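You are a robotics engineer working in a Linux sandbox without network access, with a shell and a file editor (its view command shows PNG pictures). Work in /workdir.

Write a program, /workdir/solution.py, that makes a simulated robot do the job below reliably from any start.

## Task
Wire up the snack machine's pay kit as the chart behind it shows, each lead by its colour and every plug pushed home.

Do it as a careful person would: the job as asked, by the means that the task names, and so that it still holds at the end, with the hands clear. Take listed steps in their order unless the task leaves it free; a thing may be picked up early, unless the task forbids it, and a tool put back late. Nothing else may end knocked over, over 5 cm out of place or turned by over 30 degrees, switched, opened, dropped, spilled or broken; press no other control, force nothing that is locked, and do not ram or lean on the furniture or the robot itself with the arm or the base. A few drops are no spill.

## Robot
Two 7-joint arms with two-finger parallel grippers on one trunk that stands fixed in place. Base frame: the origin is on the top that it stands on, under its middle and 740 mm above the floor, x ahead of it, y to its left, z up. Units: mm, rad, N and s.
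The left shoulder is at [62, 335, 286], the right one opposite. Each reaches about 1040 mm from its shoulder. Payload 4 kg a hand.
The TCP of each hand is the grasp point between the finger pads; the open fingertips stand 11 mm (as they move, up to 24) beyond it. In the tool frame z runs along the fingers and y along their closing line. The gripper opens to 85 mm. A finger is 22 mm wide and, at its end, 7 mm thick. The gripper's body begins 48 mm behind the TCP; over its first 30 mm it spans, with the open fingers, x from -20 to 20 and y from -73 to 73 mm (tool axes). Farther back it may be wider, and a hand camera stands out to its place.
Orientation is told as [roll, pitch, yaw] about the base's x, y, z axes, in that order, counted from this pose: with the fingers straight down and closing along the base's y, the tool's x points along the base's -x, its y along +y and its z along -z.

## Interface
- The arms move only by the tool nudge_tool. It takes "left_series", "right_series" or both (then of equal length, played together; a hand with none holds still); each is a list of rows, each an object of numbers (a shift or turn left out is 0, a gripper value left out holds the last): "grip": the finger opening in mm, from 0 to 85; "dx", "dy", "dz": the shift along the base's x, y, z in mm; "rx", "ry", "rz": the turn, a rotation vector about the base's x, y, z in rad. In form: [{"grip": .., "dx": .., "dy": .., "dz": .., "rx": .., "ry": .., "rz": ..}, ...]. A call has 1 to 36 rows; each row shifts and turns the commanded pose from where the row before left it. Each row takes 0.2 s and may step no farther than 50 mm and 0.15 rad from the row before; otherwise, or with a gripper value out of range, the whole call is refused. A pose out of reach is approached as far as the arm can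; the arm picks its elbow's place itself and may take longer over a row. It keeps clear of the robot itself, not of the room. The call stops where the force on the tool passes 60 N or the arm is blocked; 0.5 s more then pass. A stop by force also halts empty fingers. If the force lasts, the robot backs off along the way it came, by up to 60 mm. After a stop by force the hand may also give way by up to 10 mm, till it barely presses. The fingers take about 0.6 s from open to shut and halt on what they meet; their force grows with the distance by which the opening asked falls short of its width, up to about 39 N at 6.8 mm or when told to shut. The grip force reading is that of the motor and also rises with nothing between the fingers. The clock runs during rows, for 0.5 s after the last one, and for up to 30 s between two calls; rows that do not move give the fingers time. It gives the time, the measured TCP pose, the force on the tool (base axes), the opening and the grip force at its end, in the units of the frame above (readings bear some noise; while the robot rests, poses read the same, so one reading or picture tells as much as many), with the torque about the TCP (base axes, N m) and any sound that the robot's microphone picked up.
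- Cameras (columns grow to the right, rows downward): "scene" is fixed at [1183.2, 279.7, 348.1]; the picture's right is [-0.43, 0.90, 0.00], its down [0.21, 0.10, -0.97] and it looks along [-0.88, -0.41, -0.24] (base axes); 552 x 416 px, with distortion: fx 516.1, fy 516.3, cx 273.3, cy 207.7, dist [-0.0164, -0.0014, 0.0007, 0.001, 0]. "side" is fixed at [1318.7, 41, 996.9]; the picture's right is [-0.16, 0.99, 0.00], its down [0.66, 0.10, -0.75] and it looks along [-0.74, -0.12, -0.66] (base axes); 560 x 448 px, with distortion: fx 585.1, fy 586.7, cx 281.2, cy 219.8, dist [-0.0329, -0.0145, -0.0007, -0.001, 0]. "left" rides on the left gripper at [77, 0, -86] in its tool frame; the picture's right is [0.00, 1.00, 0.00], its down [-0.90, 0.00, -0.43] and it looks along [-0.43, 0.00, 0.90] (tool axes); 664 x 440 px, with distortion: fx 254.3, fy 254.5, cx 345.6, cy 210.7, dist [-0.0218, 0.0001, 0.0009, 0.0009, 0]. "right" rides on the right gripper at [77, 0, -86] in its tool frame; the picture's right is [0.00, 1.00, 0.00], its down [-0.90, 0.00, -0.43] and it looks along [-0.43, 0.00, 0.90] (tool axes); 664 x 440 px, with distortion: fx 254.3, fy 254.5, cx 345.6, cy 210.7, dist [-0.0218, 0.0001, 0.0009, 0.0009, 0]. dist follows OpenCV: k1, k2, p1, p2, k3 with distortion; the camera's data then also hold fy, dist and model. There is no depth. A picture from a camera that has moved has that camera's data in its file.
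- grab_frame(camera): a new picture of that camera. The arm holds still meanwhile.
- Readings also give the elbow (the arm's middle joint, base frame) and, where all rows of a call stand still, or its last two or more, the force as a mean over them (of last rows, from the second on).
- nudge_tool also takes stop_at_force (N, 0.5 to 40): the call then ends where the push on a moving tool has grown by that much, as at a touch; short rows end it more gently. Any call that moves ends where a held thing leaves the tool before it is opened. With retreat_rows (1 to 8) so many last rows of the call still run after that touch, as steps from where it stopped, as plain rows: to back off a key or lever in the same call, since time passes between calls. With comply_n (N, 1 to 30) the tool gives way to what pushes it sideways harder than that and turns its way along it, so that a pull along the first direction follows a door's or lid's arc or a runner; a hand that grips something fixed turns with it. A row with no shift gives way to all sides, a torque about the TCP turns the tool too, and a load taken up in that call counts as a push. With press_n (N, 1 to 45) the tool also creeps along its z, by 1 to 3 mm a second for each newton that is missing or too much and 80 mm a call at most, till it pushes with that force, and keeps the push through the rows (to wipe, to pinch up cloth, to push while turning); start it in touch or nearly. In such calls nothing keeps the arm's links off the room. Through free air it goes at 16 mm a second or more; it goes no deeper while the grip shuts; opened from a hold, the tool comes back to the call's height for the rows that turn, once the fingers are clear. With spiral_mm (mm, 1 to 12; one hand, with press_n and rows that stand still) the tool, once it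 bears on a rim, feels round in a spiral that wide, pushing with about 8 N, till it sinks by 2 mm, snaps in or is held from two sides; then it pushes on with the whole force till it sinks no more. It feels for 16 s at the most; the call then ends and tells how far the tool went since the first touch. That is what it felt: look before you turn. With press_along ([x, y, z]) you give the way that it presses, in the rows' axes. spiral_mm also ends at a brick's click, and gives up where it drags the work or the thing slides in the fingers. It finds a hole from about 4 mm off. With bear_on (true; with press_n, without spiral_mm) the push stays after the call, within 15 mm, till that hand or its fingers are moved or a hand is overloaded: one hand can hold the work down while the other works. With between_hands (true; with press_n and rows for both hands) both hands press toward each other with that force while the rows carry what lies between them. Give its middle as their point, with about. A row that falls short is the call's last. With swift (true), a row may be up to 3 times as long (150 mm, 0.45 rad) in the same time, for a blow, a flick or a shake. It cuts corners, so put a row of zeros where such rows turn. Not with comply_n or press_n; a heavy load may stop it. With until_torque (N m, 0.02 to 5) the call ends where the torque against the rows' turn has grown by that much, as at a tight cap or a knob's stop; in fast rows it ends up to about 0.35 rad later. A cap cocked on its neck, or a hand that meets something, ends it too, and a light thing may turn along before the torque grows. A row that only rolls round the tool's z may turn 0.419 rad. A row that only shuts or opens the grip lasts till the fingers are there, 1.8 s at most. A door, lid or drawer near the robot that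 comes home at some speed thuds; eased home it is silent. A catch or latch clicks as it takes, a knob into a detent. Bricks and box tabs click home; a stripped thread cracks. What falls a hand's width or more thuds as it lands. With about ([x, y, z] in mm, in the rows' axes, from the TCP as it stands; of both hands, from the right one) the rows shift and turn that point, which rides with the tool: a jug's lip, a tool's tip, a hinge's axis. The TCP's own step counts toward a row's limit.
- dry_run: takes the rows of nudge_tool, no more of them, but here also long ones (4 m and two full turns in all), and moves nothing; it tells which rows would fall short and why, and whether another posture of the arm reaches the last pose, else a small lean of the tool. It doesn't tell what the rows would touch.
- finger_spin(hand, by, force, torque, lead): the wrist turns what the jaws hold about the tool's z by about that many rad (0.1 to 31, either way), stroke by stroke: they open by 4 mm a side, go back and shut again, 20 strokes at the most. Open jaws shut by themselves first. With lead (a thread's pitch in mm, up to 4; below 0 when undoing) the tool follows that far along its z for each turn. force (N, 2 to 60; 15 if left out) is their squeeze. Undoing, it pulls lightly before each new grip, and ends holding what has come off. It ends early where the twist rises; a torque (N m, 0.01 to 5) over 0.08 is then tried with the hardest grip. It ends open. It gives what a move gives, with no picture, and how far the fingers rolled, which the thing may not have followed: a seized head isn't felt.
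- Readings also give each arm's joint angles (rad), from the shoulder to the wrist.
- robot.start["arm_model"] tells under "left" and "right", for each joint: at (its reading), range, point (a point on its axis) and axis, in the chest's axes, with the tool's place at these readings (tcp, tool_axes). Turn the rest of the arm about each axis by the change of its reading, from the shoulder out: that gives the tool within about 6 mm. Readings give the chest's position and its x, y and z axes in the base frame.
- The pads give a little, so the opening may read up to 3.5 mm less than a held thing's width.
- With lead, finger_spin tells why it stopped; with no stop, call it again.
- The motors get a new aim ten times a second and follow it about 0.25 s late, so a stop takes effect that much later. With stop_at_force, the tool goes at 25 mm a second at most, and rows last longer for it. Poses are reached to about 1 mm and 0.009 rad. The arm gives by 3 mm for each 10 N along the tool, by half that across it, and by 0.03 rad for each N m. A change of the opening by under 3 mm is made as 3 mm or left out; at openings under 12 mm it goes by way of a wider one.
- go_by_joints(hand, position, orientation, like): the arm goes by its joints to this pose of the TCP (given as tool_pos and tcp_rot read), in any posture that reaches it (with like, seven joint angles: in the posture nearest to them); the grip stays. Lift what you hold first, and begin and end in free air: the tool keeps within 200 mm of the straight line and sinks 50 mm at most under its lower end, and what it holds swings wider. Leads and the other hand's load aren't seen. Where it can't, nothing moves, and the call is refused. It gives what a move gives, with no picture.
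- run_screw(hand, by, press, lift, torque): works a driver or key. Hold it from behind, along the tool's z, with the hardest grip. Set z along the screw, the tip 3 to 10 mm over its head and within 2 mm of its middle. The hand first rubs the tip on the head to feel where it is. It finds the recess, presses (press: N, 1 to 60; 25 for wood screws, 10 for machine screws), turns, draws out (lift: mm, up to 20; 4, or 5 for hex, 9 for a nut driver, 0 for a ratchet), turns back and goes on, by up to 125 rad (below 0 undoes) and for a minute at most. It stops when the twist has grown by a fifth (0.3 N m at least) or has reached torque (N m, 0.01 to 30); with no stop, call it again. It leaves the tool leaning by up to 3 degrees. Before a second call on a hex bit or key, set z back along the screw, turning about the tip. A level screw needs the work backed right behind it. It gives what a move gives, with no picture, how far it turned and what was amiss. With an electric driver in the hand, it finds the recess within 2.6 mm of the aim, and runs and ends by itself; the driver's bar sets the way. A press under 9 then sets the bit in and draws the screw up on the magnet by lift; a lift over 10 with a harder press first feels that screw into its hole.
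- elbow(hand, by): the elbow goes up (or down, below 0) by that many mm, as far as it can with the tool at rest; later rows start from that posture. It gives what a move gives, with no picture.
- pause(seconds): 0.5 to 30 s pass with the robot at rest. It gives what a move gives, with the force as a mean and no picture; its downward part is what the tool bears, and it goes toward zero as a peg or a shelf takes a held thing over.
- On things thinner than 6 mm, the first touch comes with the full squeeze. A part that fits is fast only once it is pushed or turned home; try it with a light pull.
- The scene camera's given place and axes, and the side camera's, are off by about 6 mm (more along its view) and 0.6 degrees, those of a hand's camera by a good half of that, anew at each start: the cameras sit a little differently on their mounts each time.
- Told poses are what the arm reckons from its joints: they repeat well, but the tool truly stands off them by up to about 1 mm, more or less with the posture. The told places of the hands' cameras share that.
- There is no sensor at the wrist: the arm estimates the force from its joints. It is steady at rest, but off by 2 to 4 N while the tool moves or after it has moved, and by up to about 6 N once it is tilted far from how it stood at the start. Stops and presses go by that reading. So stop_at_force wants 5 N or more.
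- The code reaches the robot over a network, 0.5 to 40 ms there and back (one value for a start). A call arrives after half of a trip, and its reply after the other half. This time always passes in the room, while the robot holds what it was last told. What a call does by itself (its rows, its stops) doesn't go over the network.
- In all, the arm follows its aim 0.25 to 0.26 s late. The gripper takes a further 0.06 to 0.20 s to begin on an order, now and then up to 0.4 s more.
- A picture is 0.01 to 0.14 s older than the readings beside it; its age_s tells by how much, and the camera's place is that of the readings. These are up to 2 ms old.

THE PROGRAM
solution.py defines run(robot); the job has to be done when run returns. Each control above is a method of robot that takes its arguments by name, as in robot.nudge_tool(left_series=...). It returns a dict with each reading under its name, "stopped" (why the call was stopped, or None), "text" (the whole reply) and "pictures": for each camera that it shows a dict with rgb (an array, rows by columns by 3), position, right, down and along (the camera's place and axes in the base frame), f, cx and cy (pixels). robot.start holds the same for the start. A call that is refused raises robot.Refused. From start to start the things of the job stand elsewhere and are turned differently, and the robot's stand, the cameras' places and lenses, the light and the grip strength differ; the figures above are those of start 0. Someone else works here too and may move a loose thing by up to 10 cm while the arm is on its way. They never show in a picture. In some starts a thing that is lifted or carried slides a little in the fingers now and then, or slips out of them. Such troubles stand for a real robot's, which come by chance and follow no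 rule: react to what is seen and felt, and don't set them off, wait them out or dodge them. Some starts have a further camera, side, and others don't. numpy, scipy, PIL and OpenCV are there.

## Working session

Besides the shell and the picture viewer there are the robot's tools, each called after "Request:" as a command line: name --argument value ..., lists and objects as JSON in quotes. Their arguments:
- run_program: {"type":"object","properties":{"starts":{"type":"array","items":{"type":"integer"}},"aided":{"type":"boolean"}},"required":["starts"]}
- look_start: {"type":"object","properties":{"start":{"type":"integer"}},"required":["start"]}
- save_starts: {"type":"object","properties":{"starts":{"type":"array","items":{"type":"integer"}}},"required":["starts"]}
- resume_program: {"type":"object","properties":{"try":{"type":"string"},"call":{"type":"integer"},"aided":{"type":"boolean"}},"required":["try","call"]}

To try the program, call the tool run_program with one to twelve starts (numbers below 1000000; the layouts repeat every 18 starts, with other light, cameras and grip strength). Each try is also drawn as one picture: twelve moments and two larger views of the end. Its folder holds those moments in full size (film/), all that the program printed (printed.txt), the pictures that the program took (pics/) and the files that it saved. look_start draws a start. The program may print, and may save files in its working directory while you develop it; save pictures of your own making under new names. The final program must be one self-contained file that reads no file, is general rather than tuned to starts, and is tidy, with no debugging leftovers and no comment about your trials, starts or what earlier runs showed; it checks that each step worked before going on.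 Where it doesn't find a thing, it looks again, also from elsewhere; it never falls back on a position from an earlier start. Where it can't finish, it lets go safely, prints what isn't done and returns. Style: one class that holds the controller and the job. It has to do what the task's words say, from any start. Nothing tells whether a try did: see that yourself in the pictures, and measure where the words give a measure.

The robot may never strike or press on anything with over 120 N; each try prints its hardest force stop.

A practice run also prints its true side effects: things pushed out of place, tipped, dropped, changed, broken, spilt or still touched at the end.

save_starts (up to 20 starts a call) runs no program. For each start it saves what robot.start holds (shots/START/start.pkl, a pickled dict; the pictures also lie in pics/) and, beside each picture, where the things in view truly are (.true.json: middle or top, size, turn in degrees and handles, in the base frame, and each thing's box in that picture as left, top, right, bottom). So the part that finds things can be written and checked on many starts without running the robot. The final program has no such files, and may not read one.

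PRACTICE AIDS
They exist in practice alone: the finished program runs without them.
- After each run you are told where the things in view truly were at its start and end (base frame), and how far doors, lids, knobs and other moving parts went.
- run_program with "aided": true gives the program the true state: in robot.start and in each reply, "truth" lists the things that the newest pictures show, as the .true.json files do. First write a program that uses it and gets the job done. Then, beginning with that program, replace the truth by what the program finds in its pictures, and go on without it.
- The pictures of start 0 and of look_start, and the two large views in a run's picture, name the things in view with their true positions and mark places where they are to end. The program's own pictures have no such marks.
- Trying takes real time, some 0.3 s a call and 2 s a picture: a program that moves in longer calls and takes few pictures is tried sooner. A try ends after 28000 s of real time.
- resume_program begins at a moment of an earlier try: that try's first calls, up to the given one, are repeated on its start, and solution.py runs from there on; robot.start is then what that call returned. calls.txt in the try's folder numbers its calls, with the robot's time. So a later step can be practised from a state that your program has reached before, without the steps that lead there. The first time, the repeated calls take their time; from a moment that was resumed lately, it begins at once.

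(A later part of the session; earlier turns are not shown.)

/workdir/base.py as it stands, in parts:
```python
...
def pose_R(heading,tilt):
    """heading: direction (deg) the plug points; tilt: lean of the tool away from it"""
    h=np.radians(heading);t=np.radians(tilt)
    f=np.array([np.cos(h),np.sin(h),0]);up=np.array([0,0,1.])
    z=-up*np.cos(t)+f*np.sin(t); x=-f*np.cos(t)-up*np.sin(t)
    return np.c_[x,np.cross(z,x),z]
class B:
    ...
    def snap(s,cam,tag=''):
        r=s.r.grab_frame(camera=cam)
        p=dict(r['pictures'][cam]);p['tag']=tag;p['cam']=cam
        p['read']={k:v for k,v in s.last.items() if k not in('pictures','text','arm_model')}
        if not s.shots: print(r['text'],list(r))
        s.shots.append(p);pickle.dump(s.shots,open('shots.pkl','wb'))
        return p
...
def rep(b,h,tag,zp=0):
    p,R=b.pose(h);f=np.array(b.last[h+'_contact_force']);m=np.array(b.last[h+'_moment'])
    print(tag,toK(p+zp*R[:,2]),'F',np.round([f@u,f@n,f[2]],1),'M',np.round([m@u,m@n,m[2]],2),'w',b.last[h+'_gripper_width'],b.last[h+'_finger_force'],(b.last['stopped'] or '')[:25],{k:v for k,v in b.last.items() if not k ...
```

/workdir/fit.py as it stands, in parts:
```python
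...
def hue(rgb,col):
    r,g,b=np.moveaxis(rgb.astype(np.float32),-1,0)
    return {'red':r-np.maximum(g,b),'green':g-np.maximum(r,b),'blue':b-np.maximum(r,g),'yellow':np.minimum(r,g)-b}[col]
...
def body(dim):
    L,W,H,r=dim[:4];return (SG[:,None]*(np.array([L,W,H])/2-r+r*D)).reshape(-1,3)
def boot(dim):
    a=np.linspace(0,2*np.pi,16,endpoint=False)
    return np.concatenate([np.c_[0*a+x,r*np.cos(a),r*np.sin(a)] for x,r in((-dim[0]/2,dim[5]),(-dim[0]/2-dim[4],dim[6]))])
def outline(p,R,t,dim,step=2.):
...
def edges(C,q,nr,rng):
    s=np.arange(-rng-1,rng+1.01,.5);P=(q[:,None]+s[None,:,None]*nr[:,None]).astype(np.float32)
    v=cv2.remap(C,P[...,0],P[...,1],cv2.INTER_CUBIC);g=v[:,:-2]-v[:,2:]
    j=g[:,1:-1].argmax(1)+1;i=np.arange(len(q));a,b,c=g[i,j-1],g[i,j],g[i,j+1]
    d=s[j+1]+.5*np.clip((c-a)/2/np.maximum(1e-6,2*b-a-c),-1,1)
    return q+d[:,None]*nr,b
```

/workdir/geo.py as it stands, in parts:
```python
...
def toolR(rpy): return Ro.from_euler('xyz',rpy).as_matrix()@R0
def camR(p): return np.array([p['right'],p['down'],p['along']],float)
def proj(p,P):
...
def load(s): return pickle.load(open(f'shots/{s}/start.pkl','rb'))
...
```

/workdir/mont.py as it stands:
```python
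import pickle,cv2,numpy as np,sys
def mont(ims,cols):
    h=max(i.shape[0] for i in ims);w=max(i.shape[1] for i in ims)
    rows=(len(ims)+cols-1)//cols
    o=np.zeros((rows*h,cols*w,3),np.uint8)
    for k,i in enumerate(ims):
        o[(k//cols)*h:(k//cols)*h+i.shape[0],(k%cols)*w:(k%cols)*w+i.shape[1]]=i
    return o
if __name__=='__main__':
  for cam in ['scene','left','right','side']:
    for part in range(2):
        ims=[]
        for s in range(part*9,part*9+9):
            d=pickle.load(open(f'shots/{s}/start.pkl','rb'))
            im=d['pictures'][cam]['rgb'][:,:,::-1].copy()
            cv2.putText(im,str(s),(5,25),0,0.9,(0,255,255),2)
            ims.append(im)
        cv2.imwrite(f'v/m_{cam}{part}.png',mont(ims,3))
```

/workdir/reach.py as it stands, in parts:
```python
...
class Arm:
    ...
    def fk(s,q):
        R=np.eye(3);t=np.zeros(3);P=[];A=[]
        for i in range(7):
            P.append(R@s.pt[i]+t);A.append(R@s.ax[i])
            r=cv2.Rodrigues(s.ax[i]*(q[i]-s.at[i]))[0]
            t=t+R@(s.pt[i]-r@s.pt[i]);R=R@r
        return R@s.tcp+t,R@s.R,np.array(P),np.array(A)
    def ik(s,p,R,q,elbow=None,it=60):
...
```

Request:
resume_program --try "runs/005_start0" --call 54

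```text
start 0: the program ran to its end; ended at 101 s after 17 calls; force stops 0; side effects: pk green lead b is still touched; picture: runs/006_start0/film.png
truly, at the start (base frame, mm): red lead middle [354.0, -280.0, 5.0]; red plug middle [245.0, -209.0, 8.0], turned 25.0 degrees; red plug middle [372.0, -150.0, 8.0], turned 24.0 degrees; yellow lead middle [345.0, -260.0, 3.0]; yellow plug middle [154.0, -187.0, 8.0], turned 28.0 degrees; yellow plug middle [410.0, -59.0, 8.0], turned 23.0 degrees; green lead middle [631.0, -60.0, 3.0]; green plug middle [580.0, 63.0, 8.0], turned 53.0 degrees; green plug middle [501.0, -52.0, 8.0], turned 55.0 degrees; blue lead middle [529.0, -24.0, 3.0]; blue plug middle [526.0, 181.0, 8.0], turned 44.0 degrees; blue plug middle [324.0, -14.0, 8.0], turned 42.0 degrees
truly, at the end (base frame, mm): red lead middle [354.0, -280.0, 5.0]; red plug middle [245.0, -209.0, 8.0], turned 25.0 degrees; red plug middle [372.0, -150.0, 8.0], turned 24.0 degrees; yellow lead middle [345.0, -260.0, 3.0]; yellow plug middle [154.0, -187.0, 8.0], turned 28.0 degrees; yellow plug middle [410.0, -59.0, 8.0], turned 23.0 degrees; green lead middle [461.0, -59.0, 14.0]; green plug middle [571.0, 61.0, 8.0], turned -11.0 degrees; green plug middle [305.0, 7.0, 42.0], turned 45.0 degrees; blue lead middle [529.0, -24.0, 3.0]; blue plug middle [526.0, 181.0, 8.0], turned 44.0 degrees; blue plug middle [324.0, -14.0, 8.0], turned 42.0 degrees; leaflet middle [337.0, 109.0, -227.0], turned 45.0 degrees
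-2.04204, 2.04204], [-3.05433, 3.05433]], 'point': [[60.0, -330.0, -128.3], [57.1, -334.5, 0.0], [142.8, -397.2, 181.8], [228.9, -449.8, 366.5], [393.0, -321.7, 354.3], [477.9, -258.9, 346.5], [478.0, -258.3, 179.1]], 'axis': [[0.0, 0.0, 1.0], [0.5405, 0.8414, 0.0], [-0.4239, 0.2723, -0.8638], [-0.4949, 0.7291, 0.4728], [-0.8025, -0.5922, 0.0732], [-0.5937, 0.8047, 0.0011], [-0.0014, -0.0024, 1.0]], 'slides': [False, False, False, False, False, False, False], 'tcp': [478.2, -258.0, 37.0], 'tool_axes': [[-1.0, -0.0002, -0.0014], [-0.0002, 1.0, 0.0024], [0.0014, 0.0024, -1.0]]}}}
at [-20.8  28.2  39.1] F [-1.1 -1.3 -0.9] M [-0.35  0.15 -0.15] w 16.7 38.2  {}
touch [-20.7  27.2  38.9] F [-1.7 -1.4 -0.8] M [-0.4   0.23 -0.14] w 16.7 38.9 stopped in row 7 (right h {}
     1.8 ["stopped in row 7 (right hand): the force on the tool changed by as much as was asked; the commanded pose now lies on the row's line, as far along as the tool got"]
spiral [-24.1  19.8  41.4] F [-1.2 -1.6 -1.3] M [-0.26  0.11  0.  ] w 16.7 38.7 stopped in row 4 (right h {'the right tool went since the first touch': [-8.0, 3.3, 2.7]}
     4.8 ['the right tool went since the first touch: [-8.0, 3.3, 2.7]', 'stopped in row 4 (right hand): it sank and bears again, or is held from two sides; the commanded pose is now the measured one']
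still [-24.1  19.8  41.3] F [-1.3 -1.8 -1.1] M [-0.22  0.12 -0.03] w 16.7 38.5  {}
     0.9 []
back1 [-24.2  19.8  41.4] F [ 0.2 -4.8 -1.2] M [-0.16  0.15 -0.03] w 16.7 38.9  {}
     0.9 []
back1 [-24.1  19.8  41.3] F [-0.3 -6.6 -1.1] M [-0.11  0.15 -0.05] w 16.7 38.7  {}
     1.0 []
push [-24.2  19.6  41.8] F [-4.1 16.5  0.2] M [-0.61  0.07  0.06] w 16.7 38.9  {}
     4.7 []
still [-24.2  19.6  41.8] F [-4.2 16.3  0.2] M [-0.59  0.05  0.06] w 16.7 38.6  {}
     0.9 []
push [-24.5  18.6  42.2] F [-9.6 38.4  4.3] M [-0.91  0.08  0.27] w 17.3 38.3  {}
     4.7 []
still [-24.5  18.5  42.1] F [-9.5 38.2  4.2] M [-0.9   0.08  0.27] w 17.3 38.7  {}
     1.0 []
pull [-24.5  18.4  42. ] F [-8.  35.1  3.3] M [-0.85  0.15  0.22] w 17.3 39.1  {}
     1.3 []
pull [-24.5  18.3  42. ] F [-7.3 34.5  2.3] M [-0.83  0.1   0.29] w 17.3 38.6  {}
     0.9 []
pull [-24.5  18.2  42. ] F [-8.4 33.2  3.5] M [-0.7   0.02  0.17] w 17.3 39.0  {}
     1.0 []
pull [-24.4  18.1  41.9] F [-8.4 33.1  3.6] M [-0.7   0.03  0.18] w 17.3 39.1  {}
     0.9 []
pull [-24.4  18.1  41.9] F [-8.3 32.9  3.6] M [-0.69  0.03  0.21] w 17.3 39.0  {}
     0.9 []
taken ['stopped', 'text', 'taken', 'pictures']
```

```bash
cd /workdir; sed -i "s/'stopped','time'))})/'stopped','time','arm_m'))})/; s/        if not s.shots: print(r\['text'\],list(r))//" base.py; cat >> fit.py <<'E'
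DIM=np.array([27.55,16.86,14.67,1.86,14,4.69,2.3])
def fit_plug(p,col,pose,x0,sig,rngs=(5,3,2,2)):
    C=hue(p['rgb'],col);X=np.r_[body(DIM),boot(DIM)];x=np.array(x0,float);sig=np.array(sig,float)
    for rng in rngs:
        a,b,f,q,nr=outline(p,*pose(x),DIM);q,g=edges(C,q,nr,rng);Y=X[a]*(1-f[:,None])+X[b]*f[:,None]
        def res(x):
            R,t=pose(x);return ((proj(p,Y@R.T+t)-q)*nr).sum(1)
        for k in range(3):
            r=res(x);J=np.stack([(res(x+e*1e-2)-r)*100 for e in np.eye(len(x))],1)
            w=np.clip(g/np.median(g),0,1)**2/(1+(r/(rng/4))**2)/0.4**2
            H=J.T@(J*w[:,None])+np.diag(sig**-2.)
            x=x-np.linalg.solve(H,J.T@(w*r)+(x-x0)/sig**2)
    r=res(x);return x,np.mean(np.abs(r)<0.7),np.sqrt(np.diag(np.linalg.inv(H)))
def inhand(p,tilt):
    h=p['cam'];T=toolR(p['read'][h+'_tcp_rot']);c=np.array(p['read'][h+'_tool_pos'])
    def pose(x):
        t=np.radians(tilt+x[2]);f=np.array([-np.cos(t),0,np.sin(t)]);v=np.array([-np.sin(t),0,-np.cos(t)])
        return T@np.c_[f,np.cross(v,f),v]@Ro.from_euler('z',x[4],degrees=True).as_matrix(),c+T@np.array([x[0],x[3],x[1]])
    return pose
E
cat > ih.py <<'E'
from fit import *
import sys
def fixed(p,x):
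    R=toolR(p['read'][p['cam']+'_tcp_rot']);q=dict(p)
    q['position']=np.array(p['position'])+R@x[:3]
    W=Ro.from_rotvec(R@x[3:6]/100).as_matrix()
    for k,v in zip(('right','down','along'),camR(p)): q[k]=W@v
    return q
np.set_printoptions(precision=2,suppress=True,linewidth=150)
x=pickle.load(open('ba2.pkl','rb'))[0]
if __name__=='__main__':
  for run in sys.argv[1:]:
    for p in pickle.load(open(f'runs/{run}_start0/shots.pkl','rb')):
        q=fixed(p,x);print(run,p['tag'],*fit_plug(q,'green',inhand(q,20),[0,22,0,0,0],[5,5,10,2,2]),np.degrees(np.arcsin(np.hypot(*toolR(p['read']['right_tcp_rot'])[:2,2]))).round(2))
E
python3 ih.py 005 006
```

```text
005 pre [-0.82 24.48 -0.68  0.46  0.2 ] 0.875 [0.35 0.51 0.76 0.05 0.19] 19.88
005 shut [-2.27 26.36 -4.42  0.75 -0.11] 0.75 [0.4  0.58 0.9  0.05 0.19] 19.88
005 lift [-2.77 26.08 -4.26  0.95  0.03] 0.8048780487804879 [0.42 0.62 0.95 0.06 0.19] 19.77
005 front40 [-1.76 25.65 -4.04  0.72 -0.08] 0.7469879518072289 [0.43 0.63 0.96 0.06 0.2 ] 20.0
005 front25 [-1.61 24.82 -3.01  0.54 -0.28] 0.7619047619047619 [0.42 0.62 0.9  0.06 0.19] 20.23
005 front16 [-1.35 24.49 -2.87  0.67  0.15] 0.7738095238095238 [0.39 0.59 0.89 0.05 0.19] 20.0
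005 in [-0.64 24.09 -2.93  0.56 -0.32] 0.7590361445783133 [0.39 0.57 0.89 0.06 0.19] 19.82
005 home [-1.4  24.57 -3.07  0.94  0.05] 0.7142857142857143 [0.43 0.64 0.95 0.06 0.2 ] 18.79
005 open [-0.35 23.18 -1.2   0.59  0.27] 0.9024390243902439 [0.34 0.5  0.74 0.04 0.18] 18.79
005 away [ 2.04 19.06  3.05 -0.28 -0.63] 0.3902439024390244 [0.35 0.5  0.8  0.06 0.23] 19.77
006  [-0.85 24.17 -2.46  0.31  0.16] 0.7108433734939759 [0.4  0.59 0.86 0.06 0.2 ] 15.99
```

```bash
cd /workdir
sed -i "s/print(tag,toK(p+zp\*R\[:,2\]),/print(tag,toK(p+zp*R[:,2]),np.round(np.degrees([np.arcsin(-R[:,2]@n),np.arcsin(R[2,1]),np.arcsin(R[:,1]@n)]),1),/" base.py
cat base.py > solution.py; cat >> solution.py <<'E'
def run(robot):
    b=B(robot);h='right';zp=22.1;R=pose_R(135.127,20)
    def nd(tag,d,k=1,w=(0,0,0),**kw):
        t=b.last['time']
        b.last=robot.nudge_tool(right_series=[dict(zip(['dx','dy','dz','rx','ry','rz'],map(float,np.r_[d,w])))]*k+[{}],**kw);rep(b,h,tag,zp)
    rep(b,h,'start',zp)
    for f in (12,16,20,24,28):
        nd(f'press{f}',0*n,4,press_n=f,press_along=list(-n));print(b.last['stopped'])
        if b.last.get('heard'): break
    nd('still',0*n);nd('back.2',n*.2);nd('still',0*n)
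    for i in range(5): nd('back1',n)
    b.last=robot.nudge_tool(right_series=[{'grip':30},{},{}]);rep(b,h,'open',zp)
    nd('up5',5*up);nd('back5',5*n)
E
```

```text
(no output)
```

Request:
resume_program --try "runs/005_start0" --call 55

```text
start 0: the program ran to its end; ended at 89 s after 12 calls; force stops 0; side effects: none; picture: runs/007_start0/film.png
truly, at the start (base frame, mm): red lead middle [354.0, -280.0, 5.0]; red plug middle [245.0, -209.0, 8.0], turned 25.0 degrees; red plug middle [372.0, -150.0, 8.0], turned 24.0 degrees; yellow lead middle [345.0, -260.0, 3.0]; yellow plug middle [154.0, -187.0, 8.0], turned 28.0 degrees; yellow plug middle [410.0, -59.0, 8.0], turned 23.0 degrees; green lead middle [631.0, -60.0, 3.0]; green plug middle [580.0, 63.0, 8.0], turned 53.0 degrees; green plug middle [501.0, -52.0, 8.0], turned 55.0 degrees; blue lead middle [529.0, -24.0, 3.0]; blue plug middle [526.0, 181.0, 8.0], turned 44.0 degrees; blue plug middle [324.0, -14.0, 8.0], turned 42.0 degrees
truly, at the end (base frame, mm): red lead middle [354.0, -280.0, 5.0]; red plug middle [245.0, -209.0, 8.0], turned 25.0 degrees; red plug middle [372.0, -150.0, 8.0], turned 24.0 degrees; yellow lead middle [345.0, -260.0, 3.0]; yellow plug middle [154.0, -187.0, 8.0], turned 28.0 degrees; yellow plug middle [410.0, -59.0, 8.0], turned 23.0 degrees; green lead middle [460.0, -58.0, 13.0]; green plug middle [571.0, 61.0, 8.0], turned -11.0 degrees; green plug middle [302.0, 10.0, 40.0], turned 45.0 degrees; blue lead middle [529.0, -24.0, 3.0]; blue plug middle [526.0, 181.0, 8.0], turned 44.0 degrees; blue plug middle [324.0, -14.0, 8.0], turned 42.0 degrees; leaflet middle [337.0, 109.0, -227.0], turned 45.0 degrees
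start [-24.4  19.6  40.5] [19.8  0.1 -0.3] F [-2.  -2.3  1.9] M [-0.4   0.16 -0.13] w 16.7 38.6 stopped in row 13 (right  {}
press12 [-24.3  14.3  40.7] [19.5 -0.1 -0.3] F [-2.9  9.3  1.7] M [-0.1   0.11 -0.1 ] w 16.7 38.8  {'heard': 'snap'}
None
still [-24.3  14.3  40.7] [19.5 -0.1 -0.3] F [-2.8  9.2  1.6] M [-0.12  0.13 -0.1 ] w 16.7 38.5  {}
back.2 [-24.3  14.4  40.7] [19.6 -0.2 -0.2] F [-3.   9.5  1.2] M [-0.07  0.13 -0.09] w 16.7 38.5  {}
still [-24.4  14.3  40.7] [19.6 -0.3 -0.2] F [-3.   9.3  1.1] M [-0.06  0.14 -0.07] w 16.7 38.7  {}
back1 [-24.2  14.2  40.6] [19.7 -0.3 -0.1] F [-3.5  7.6  1.1] M [-0.06  0.16 -0.07] w 16.7 39.1  {}
back1 [-24.3  14.2  40.6] [19.7 -0.2 -0.1] F [-3.5  7.4  1.2] M [-0.06  0.17 -0.09] w 16.7 39.0  {}
back1 [-24.3  14.3  40.6] [19.7 -0.3 -0.1] F [-2.7  5.9  0.9] M [-0.04  0.17 -0.09] w 16.7 38.9  {}
back1 [-24.3  14.3  40.6] [19.8 -0.3 -0.1] F [-2.   4.4  0.6] M [-0.01  0.18 -0.12] w 16.7 38.7  {}
back1 [-24.3  14.3  40.5] [19.9 -0.3 -0. ] F [-2.4  2.4  0.6] M [-0.    0.18 -0.13] w 16.7 38.5  {}
open [-24.2  14.4  40.4] [20.  -0.3  0.1] F [-1.8 -2.4 -2. ] M [-0.01  0.15 -0.07] w 29.6 0.0  {}
up5 [-24.5  12.4  43.9] [20.  -0.3  0.1] F [-0.6 -3.  -1.3] M [-0.14  0.07 -0.04] w 29.6 0.0  {}
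back5 [-24.7  17.2  44. ] [20.  -0.3  0.1] F [-0.2 -2.2  0.4] M [-0.17 -0.01  0.38] w 29.6 0.0  {}
```

```bash
cd /workdir
cat > t1.py <<'E'
from reach import *
from ih import fixed,x
from mont import mont
np.set_printoptions(precision=2,suppress=True,linewidth=150)
d=load(0);A=Arm(d['arm_model']['right'],np.array(d['chest position']))
S=[p for p in pickle.load(open('runs/004_start0/shots.pkl','rb')) if p['cam']=='right']
for a,b in list(zip(S,S[1:]))[::2]:
    qa,qb=np.array(a['read']['right_joint angles']),np.array(b['read']['right_joint angles'])
    p0,R0,_,_=A.fk(qa);p1,R1,P1,_=A.fk(qb);q=qa
    w=cv2.Rodrigues(R1@R0.T)[0]
    for f in np.linspace(0,1,15)[1:]: q,e,P=A.ik(p0+f*(p1-p0),cv2.Rodrigues(w*f)[0]@R0,q)
    print('fkerr',p1-b['read']['right_tool_pos'],'dq',qb-qa,'pred err',q-qb,'elbow err',np.linalg.norm(P[3]-P1[3]).round())
ims=[]
S5=pickle.load(open('runs/005_start0/shots.pkl','rb'))
for p,zt in((S[14],11),(S5[0],23)):
    q=fixed(p,x);R=toolR(p['read']['right_tcp_rot']);t=np.array(p['read']['right_tool_pos']);w=p['read']['right_gripper_width']/2
    for s in(-1,1):
        X=np.array([[11,s*(w+7),zt],[11,s*w,zt],[-11,s*w,zt],[-11,s*w,zt-37.5],[11,s*w,zt-37.5],[11,s*w,zt]])
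        uv=proj(q,X@R.T+t);c=uv.mean(0).astype(int)-[40,50]
        im=cv2.resize(p['rgb'][c[1]:c[1]+110,c[0]:c[0]+80,::-1],None,fx=5,fy=5,interpolation=cv2.INTER_CUBIC)
        im=(255*(im/255.)**.7).astype(np.uint8)
        cv2.polylines(im,[np.int32(((uv-c)+.5)*5)],False,(0,0,255));ims.append(im)
cv2.imwrite('v/a.png',mont(ims,4))
E
python3 t1.py
```

```text
fkerr [0.13 0.41 0.09] dq [-0.07  0.26 -0.13  0.08 -0.18 -0.16  0.22] pred err [-0.  0. -0. -0.  0. -0. -0.] elbow err 1.0
fkerr [ 0.44 -0.03 -0.04] dq [ 0.17  0.13  0.05 -0.41  0.03  0.19 -0.21] pred err [-0.  0. -0. -0.  0. -0. -0.] elbow err 1.0
fkerr [ 1.06 -0.32 -0.14] dq [-0.28 -0.13 -0.17  0.52 -0.7  -0.78 -0.08] pred err [ 0.01 -0.01  0.02  0.   -0.02  0.01  0.02] elbow err 4.0
fkerr [ 0.1  -0.49  0.09] dq [ 0.26 -0.07  0.21  0.    0.22  0.01 -0.26] pred err [-0. -0. -0. -0.  0. -0. -0.] elbow err 0.0
fkerr [-0.05  0.32  0.2 ] dq [-0.05 -0.01 -0.03  0.13 -0.04 -0.1   0.09] pred err [-0.  0. -0. -0.  0. -0. -0.] elbow err 0.0
fkerr [0.13 0.39 0.32] dq [ 0.21  0.3   0.05 -0.85 -0.29  0.2  -0.55] pred err [-0.    0.   -0.01 -0.    0.01 -0.   -0.  ] elbow err 1.0
fkerr [ 0.09 -0.18 -0.18] dq [-0.12 -0.18 -0.07  0.49 -0.32 -0.54  0.01] pred err [-0.  0. -0. -0.  0. -0. -0.] elbow err 0.0
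fkerr [ 0.78 -0.13  0.43] dq [-0.36 -0.01 -0.25  0.34 -0.59 -0.4   0.01] pred err [ 0.01 -0.    0.02  0.   -0.02  0.01  0.01] elbow err 4.0
fkerr [-0.21 -0.8  -0.03] dq [ 0.12 -0.5   0.14  0.95 -0.24 -0.91 -0.58] pred err [-0.  0. -0. -0.  0. -0. -0.] elbow err 1.0
fkerr [0.2  0.45 0.17] dq [ 0.42  0.23  0.25 -0.82  1.01  1.11  0.26] pred err [-0.    0.   -0.01 -0.    0.01 -0.   -0.  ] elbow err 1.0
fkerr [ 0.7  -0.03  0.14] dq [-0.66  0.19 -0.48  0.23 -0.73 -0.38  0.3 ] pred err [-0.01  0.   -0.01 -0.    0.02 -0.01 -0.01] elbow err 2.0
fkerr [ 0.03 -0.21 -0.06] dq [ 0.37 -0.27  0.15  0.34 -0.3  -0.6  -0.77] pred err [-0.    0.   -0.01 -0.    0.01 -0.   -0.01] elbow err 1.0
fkerr [ 0.05 -0.1   0.22] dq [ 0.53  0.06  0.47 -0.89  0.76  1.44  0.47] pred err [-0.  0. -0. -0.  0.  0. -0.] elbow err 0.0
```

View /workdir/v/a.png

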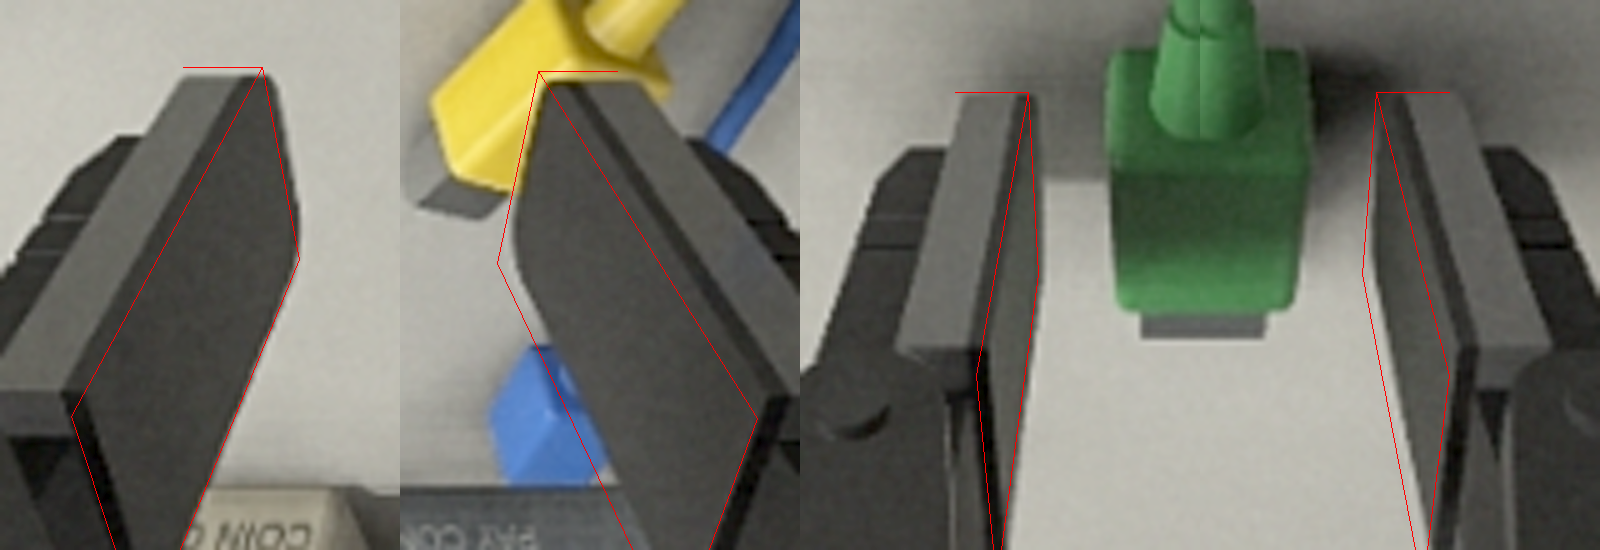

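```bash
cd /workdir; ls; echo ------; cat geo.py; echo ------; cat base.py
```

```text
ba.pkl
ba.py
ba2.pkl
ba2.py
base.py
fit.py
geo.py
handview.py
ih.py
kitfind.py
kits.pkl
mont.py
pics
reach.py
runs
shots
solution.py
start0
t1.py
v
------
import numpy as np,cv2,pickle
from scipy.spatial.transform import Rotation as Ro
R0=np.diag([-1.,1,-1])
def toolR(rpy): return Ro.from_euler('xyz',rpy).as_matrix()@R0
def camR(p): return np.array([p['right'],p['down'],p['along']],float)
def proj(p,P):
    P=np.asarray(P,float); q=(P-np.asarray(p['position']))@camR(p).T
    z=q[...,2]; x=q[...,0]/z; y=q[...,1]/z
    k1,k2,p1,p2,k3=p.get('dist',np.zeros(5)); r2=x*x+y*y
    s=1+k1*r2+k2*r2*r2+k3*r2**3
    xd=x*s+2*p1*x*y+p2*(r2+2*x*x); yd=y*s+p1*(r2+2*y*y)+2*p2*x*y
    uv=np.stack([p['f']*xd+p['cx'],p.get('fy',p['f'])*yd+p['cy']],-1)
    uv[(z<=1)|(r2>4)]=-1e4
    return uv
def ray(p,uv):
    K=np.array([[p['f'],0,p['cx']],[0,p.get('fy',p['f']),p['cy']],[0,0,1]])
    n=cv2.undistortPoints(np.asarray(uv,float).reshape(-1,1,2),K,np.asarray(p.get('dist',np.zeros(5)),float)).reshape(-1,2)
    return np.c_[n,np.ones(len(n))]@camR(p)
def onz(p,uv,z):
    d=ray(p,uv); o=np.asarray(p['position']); return o+d*((z-o[2])/d[:,2])[:,None]
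def warp(p,o,u,v,nu,nv,interp=cv2.INTER_CUBIC):
    a,b=np.meshgrid(np.arange(nu),np.arange(nv))
    P=np.asarray(o,float)+a[...,None]*np.asarray(u,float)+b[...,None]*np.asarray(v,float)
    uv=proj(p,P).astype(np.float32)
    return cv2.remap(p['rgb'],uv[...,0],uv[...,1],interp)
def load(s): return pickle.load(open(f'shots/{s}/start.pkl','rb'))
def tri(obs):
    A=np.zeros((3,3));b=np.zeros(3)
    for p,uv in obs:
        d=ray(p,[uv])[0];d/=np.linalg.norm(d);M=np.eye(3)-np.outer(d,d);A+=M;b+=M@p['position']
    return np.linalg.solve(A,b)
------
import numpy as np, pickle, time
from scipy.spatial.transform import Rotation as Ro
R0=np.diag([-1.,1,-1])
def pose_R(heading,tilt):
    """heading: direction (deg) the plug points; tilt: lean of the tool away from it"""
    h=np.radians(heading);t=np.radians(tilt)
    f=np.array([np.cos(h),np.sin(h),0]);up=np.array([0,0,1.])
    z=-up*np.cos(t)+f*np.sin(t); x=-f*np.cos(t)-up*np.sin(t)
    return np.c_[x,np.cross(z,x),z]
class B:
    def __init__(s,robot):
        s.r=robot;s.last=robot.start;s.shots=[]
    def pose(s,h):
        return np.array(s.last[h+'_tool_pos']),Ro.from_euler('xyz',s.last[h+'_tcp_rot']).as_matrix()@R0
    def move(s,h,p,R=None,grip=None,step=40,**kw):
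        p0,Ra=s.pose(h); R=Ra if R is None else R
        d=np.asarray(p,float)-p0; w=Ro.from_matrix(R@Ra.T).as_rotvec()
        n=int(max(1,np.ceil(np.linalg.norm(d)/step),np.ceil(np.linalg.norm(w)/0.13)))
        row=dict(zip(['dx','dy','dz','rx','ry','rz'],map(float,np.r_[d,w]/n)))
        if grip is not None: row['grip']=grip
        t=time.time()
        s.last=s.r.nudge_tool(**{h+'_series':[row]*n+[{}]},**kw)
        p1,R1=s.pose(h)
        if (s.last['stopped'] or np.abs(p1-p).max()>1.5) and not kw: print('move',h,np.round(p,1),'err',np.round(p1-p,1),np.round(Ro.from_matrix(R@R1.T).as_rotvec(),3),s.last['stopped'],s.last[h+'_joint angles'],s.last[h+'_elbow'],s.last[h+'_contact_force'],list(s.last.get('pictures',{})),round(time.time()-t,1))
        return s.last
    def snap(s,cam,tag=''):
        r=s.r.grab_frame(camera=cam)
        p=dict(r['pictures'][cam]);p['tag']=tag;p['cam']=cam
        p['read']={k:v for k,v in s.last.items() if k not in('pictures','text','arm_model')}

        s.shots.append(p);pickle.dump(s.shots,open('shots.pkl','wb'))
        return p
    def gj(s,h,p,R,like=None):
        t0=s.last['time']
        try:
            s.last=s.r.go_by_joints(hand=h,position=list(map(float,p)),orientation=rpy(R),**({'like':list(map(float,like))} if like is not None else {}))
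            print('gj',h,np.round(s.pose(h)[0]-p,1),s.last[h+'_joint angles'],like,s.last['stopped'],round(s.last['time']-t0,1))
            return True
        except s.r.Refused as e: print('refused',e)
def rpy(R): return Ro.from_matrix(R@R0.T).as_euler('xyz').tolist()
u=np.array([1,1,0])/2**.5;n=np.array([1,-1,0])/2**.5;up=np.array([0,0,1.]);o=np.array([311.4,39.2,0])
def K(a,b,c): return o+a*u+b*n+c*up
def toK(p): return np.round([(p-o)@u,(p-o)@n,p[2]],1)
o=np.array([310.21,36.57,0]);_a=np.radians(45.127);u=np.array([np.cos(_a),np.sin(_a),0]);n=np.array([u[1],-u[0],0])
def fine(b,h,p,R=None,**kw):
    b.move(h,p,R,**kw)
    if np.abs(b.pose(h)[0]-p).max()>0.25: b.move(h,p,R)
def rep(b,h,tag,zp=0):
    p,R=b.pose(h);f=np.array(b.last[h+'_contact_force']);m=np.array(b.last[h+'_moment'])
    print(tag,toK(p+zp*R[:,2]),np.round(np.degrees([np.arcsin(-R[:,2]@n),np.arcsin(R[2,1]),np.arcsin(R[:,1]@n)]),1),'F',np.round([f@u,f@n,f[2]],1),'M',np.round([m@u,m@n,m[2]],2),'w',b.last[h+'_gripper_width'],b.last[h+'_finger_force'],(b.last['stopped'] or '')[:25],{k:v for k,v in b.last.items() if not k.startswith(('left','right','chest','text','pic','stopped','time','arm_m'))})
```

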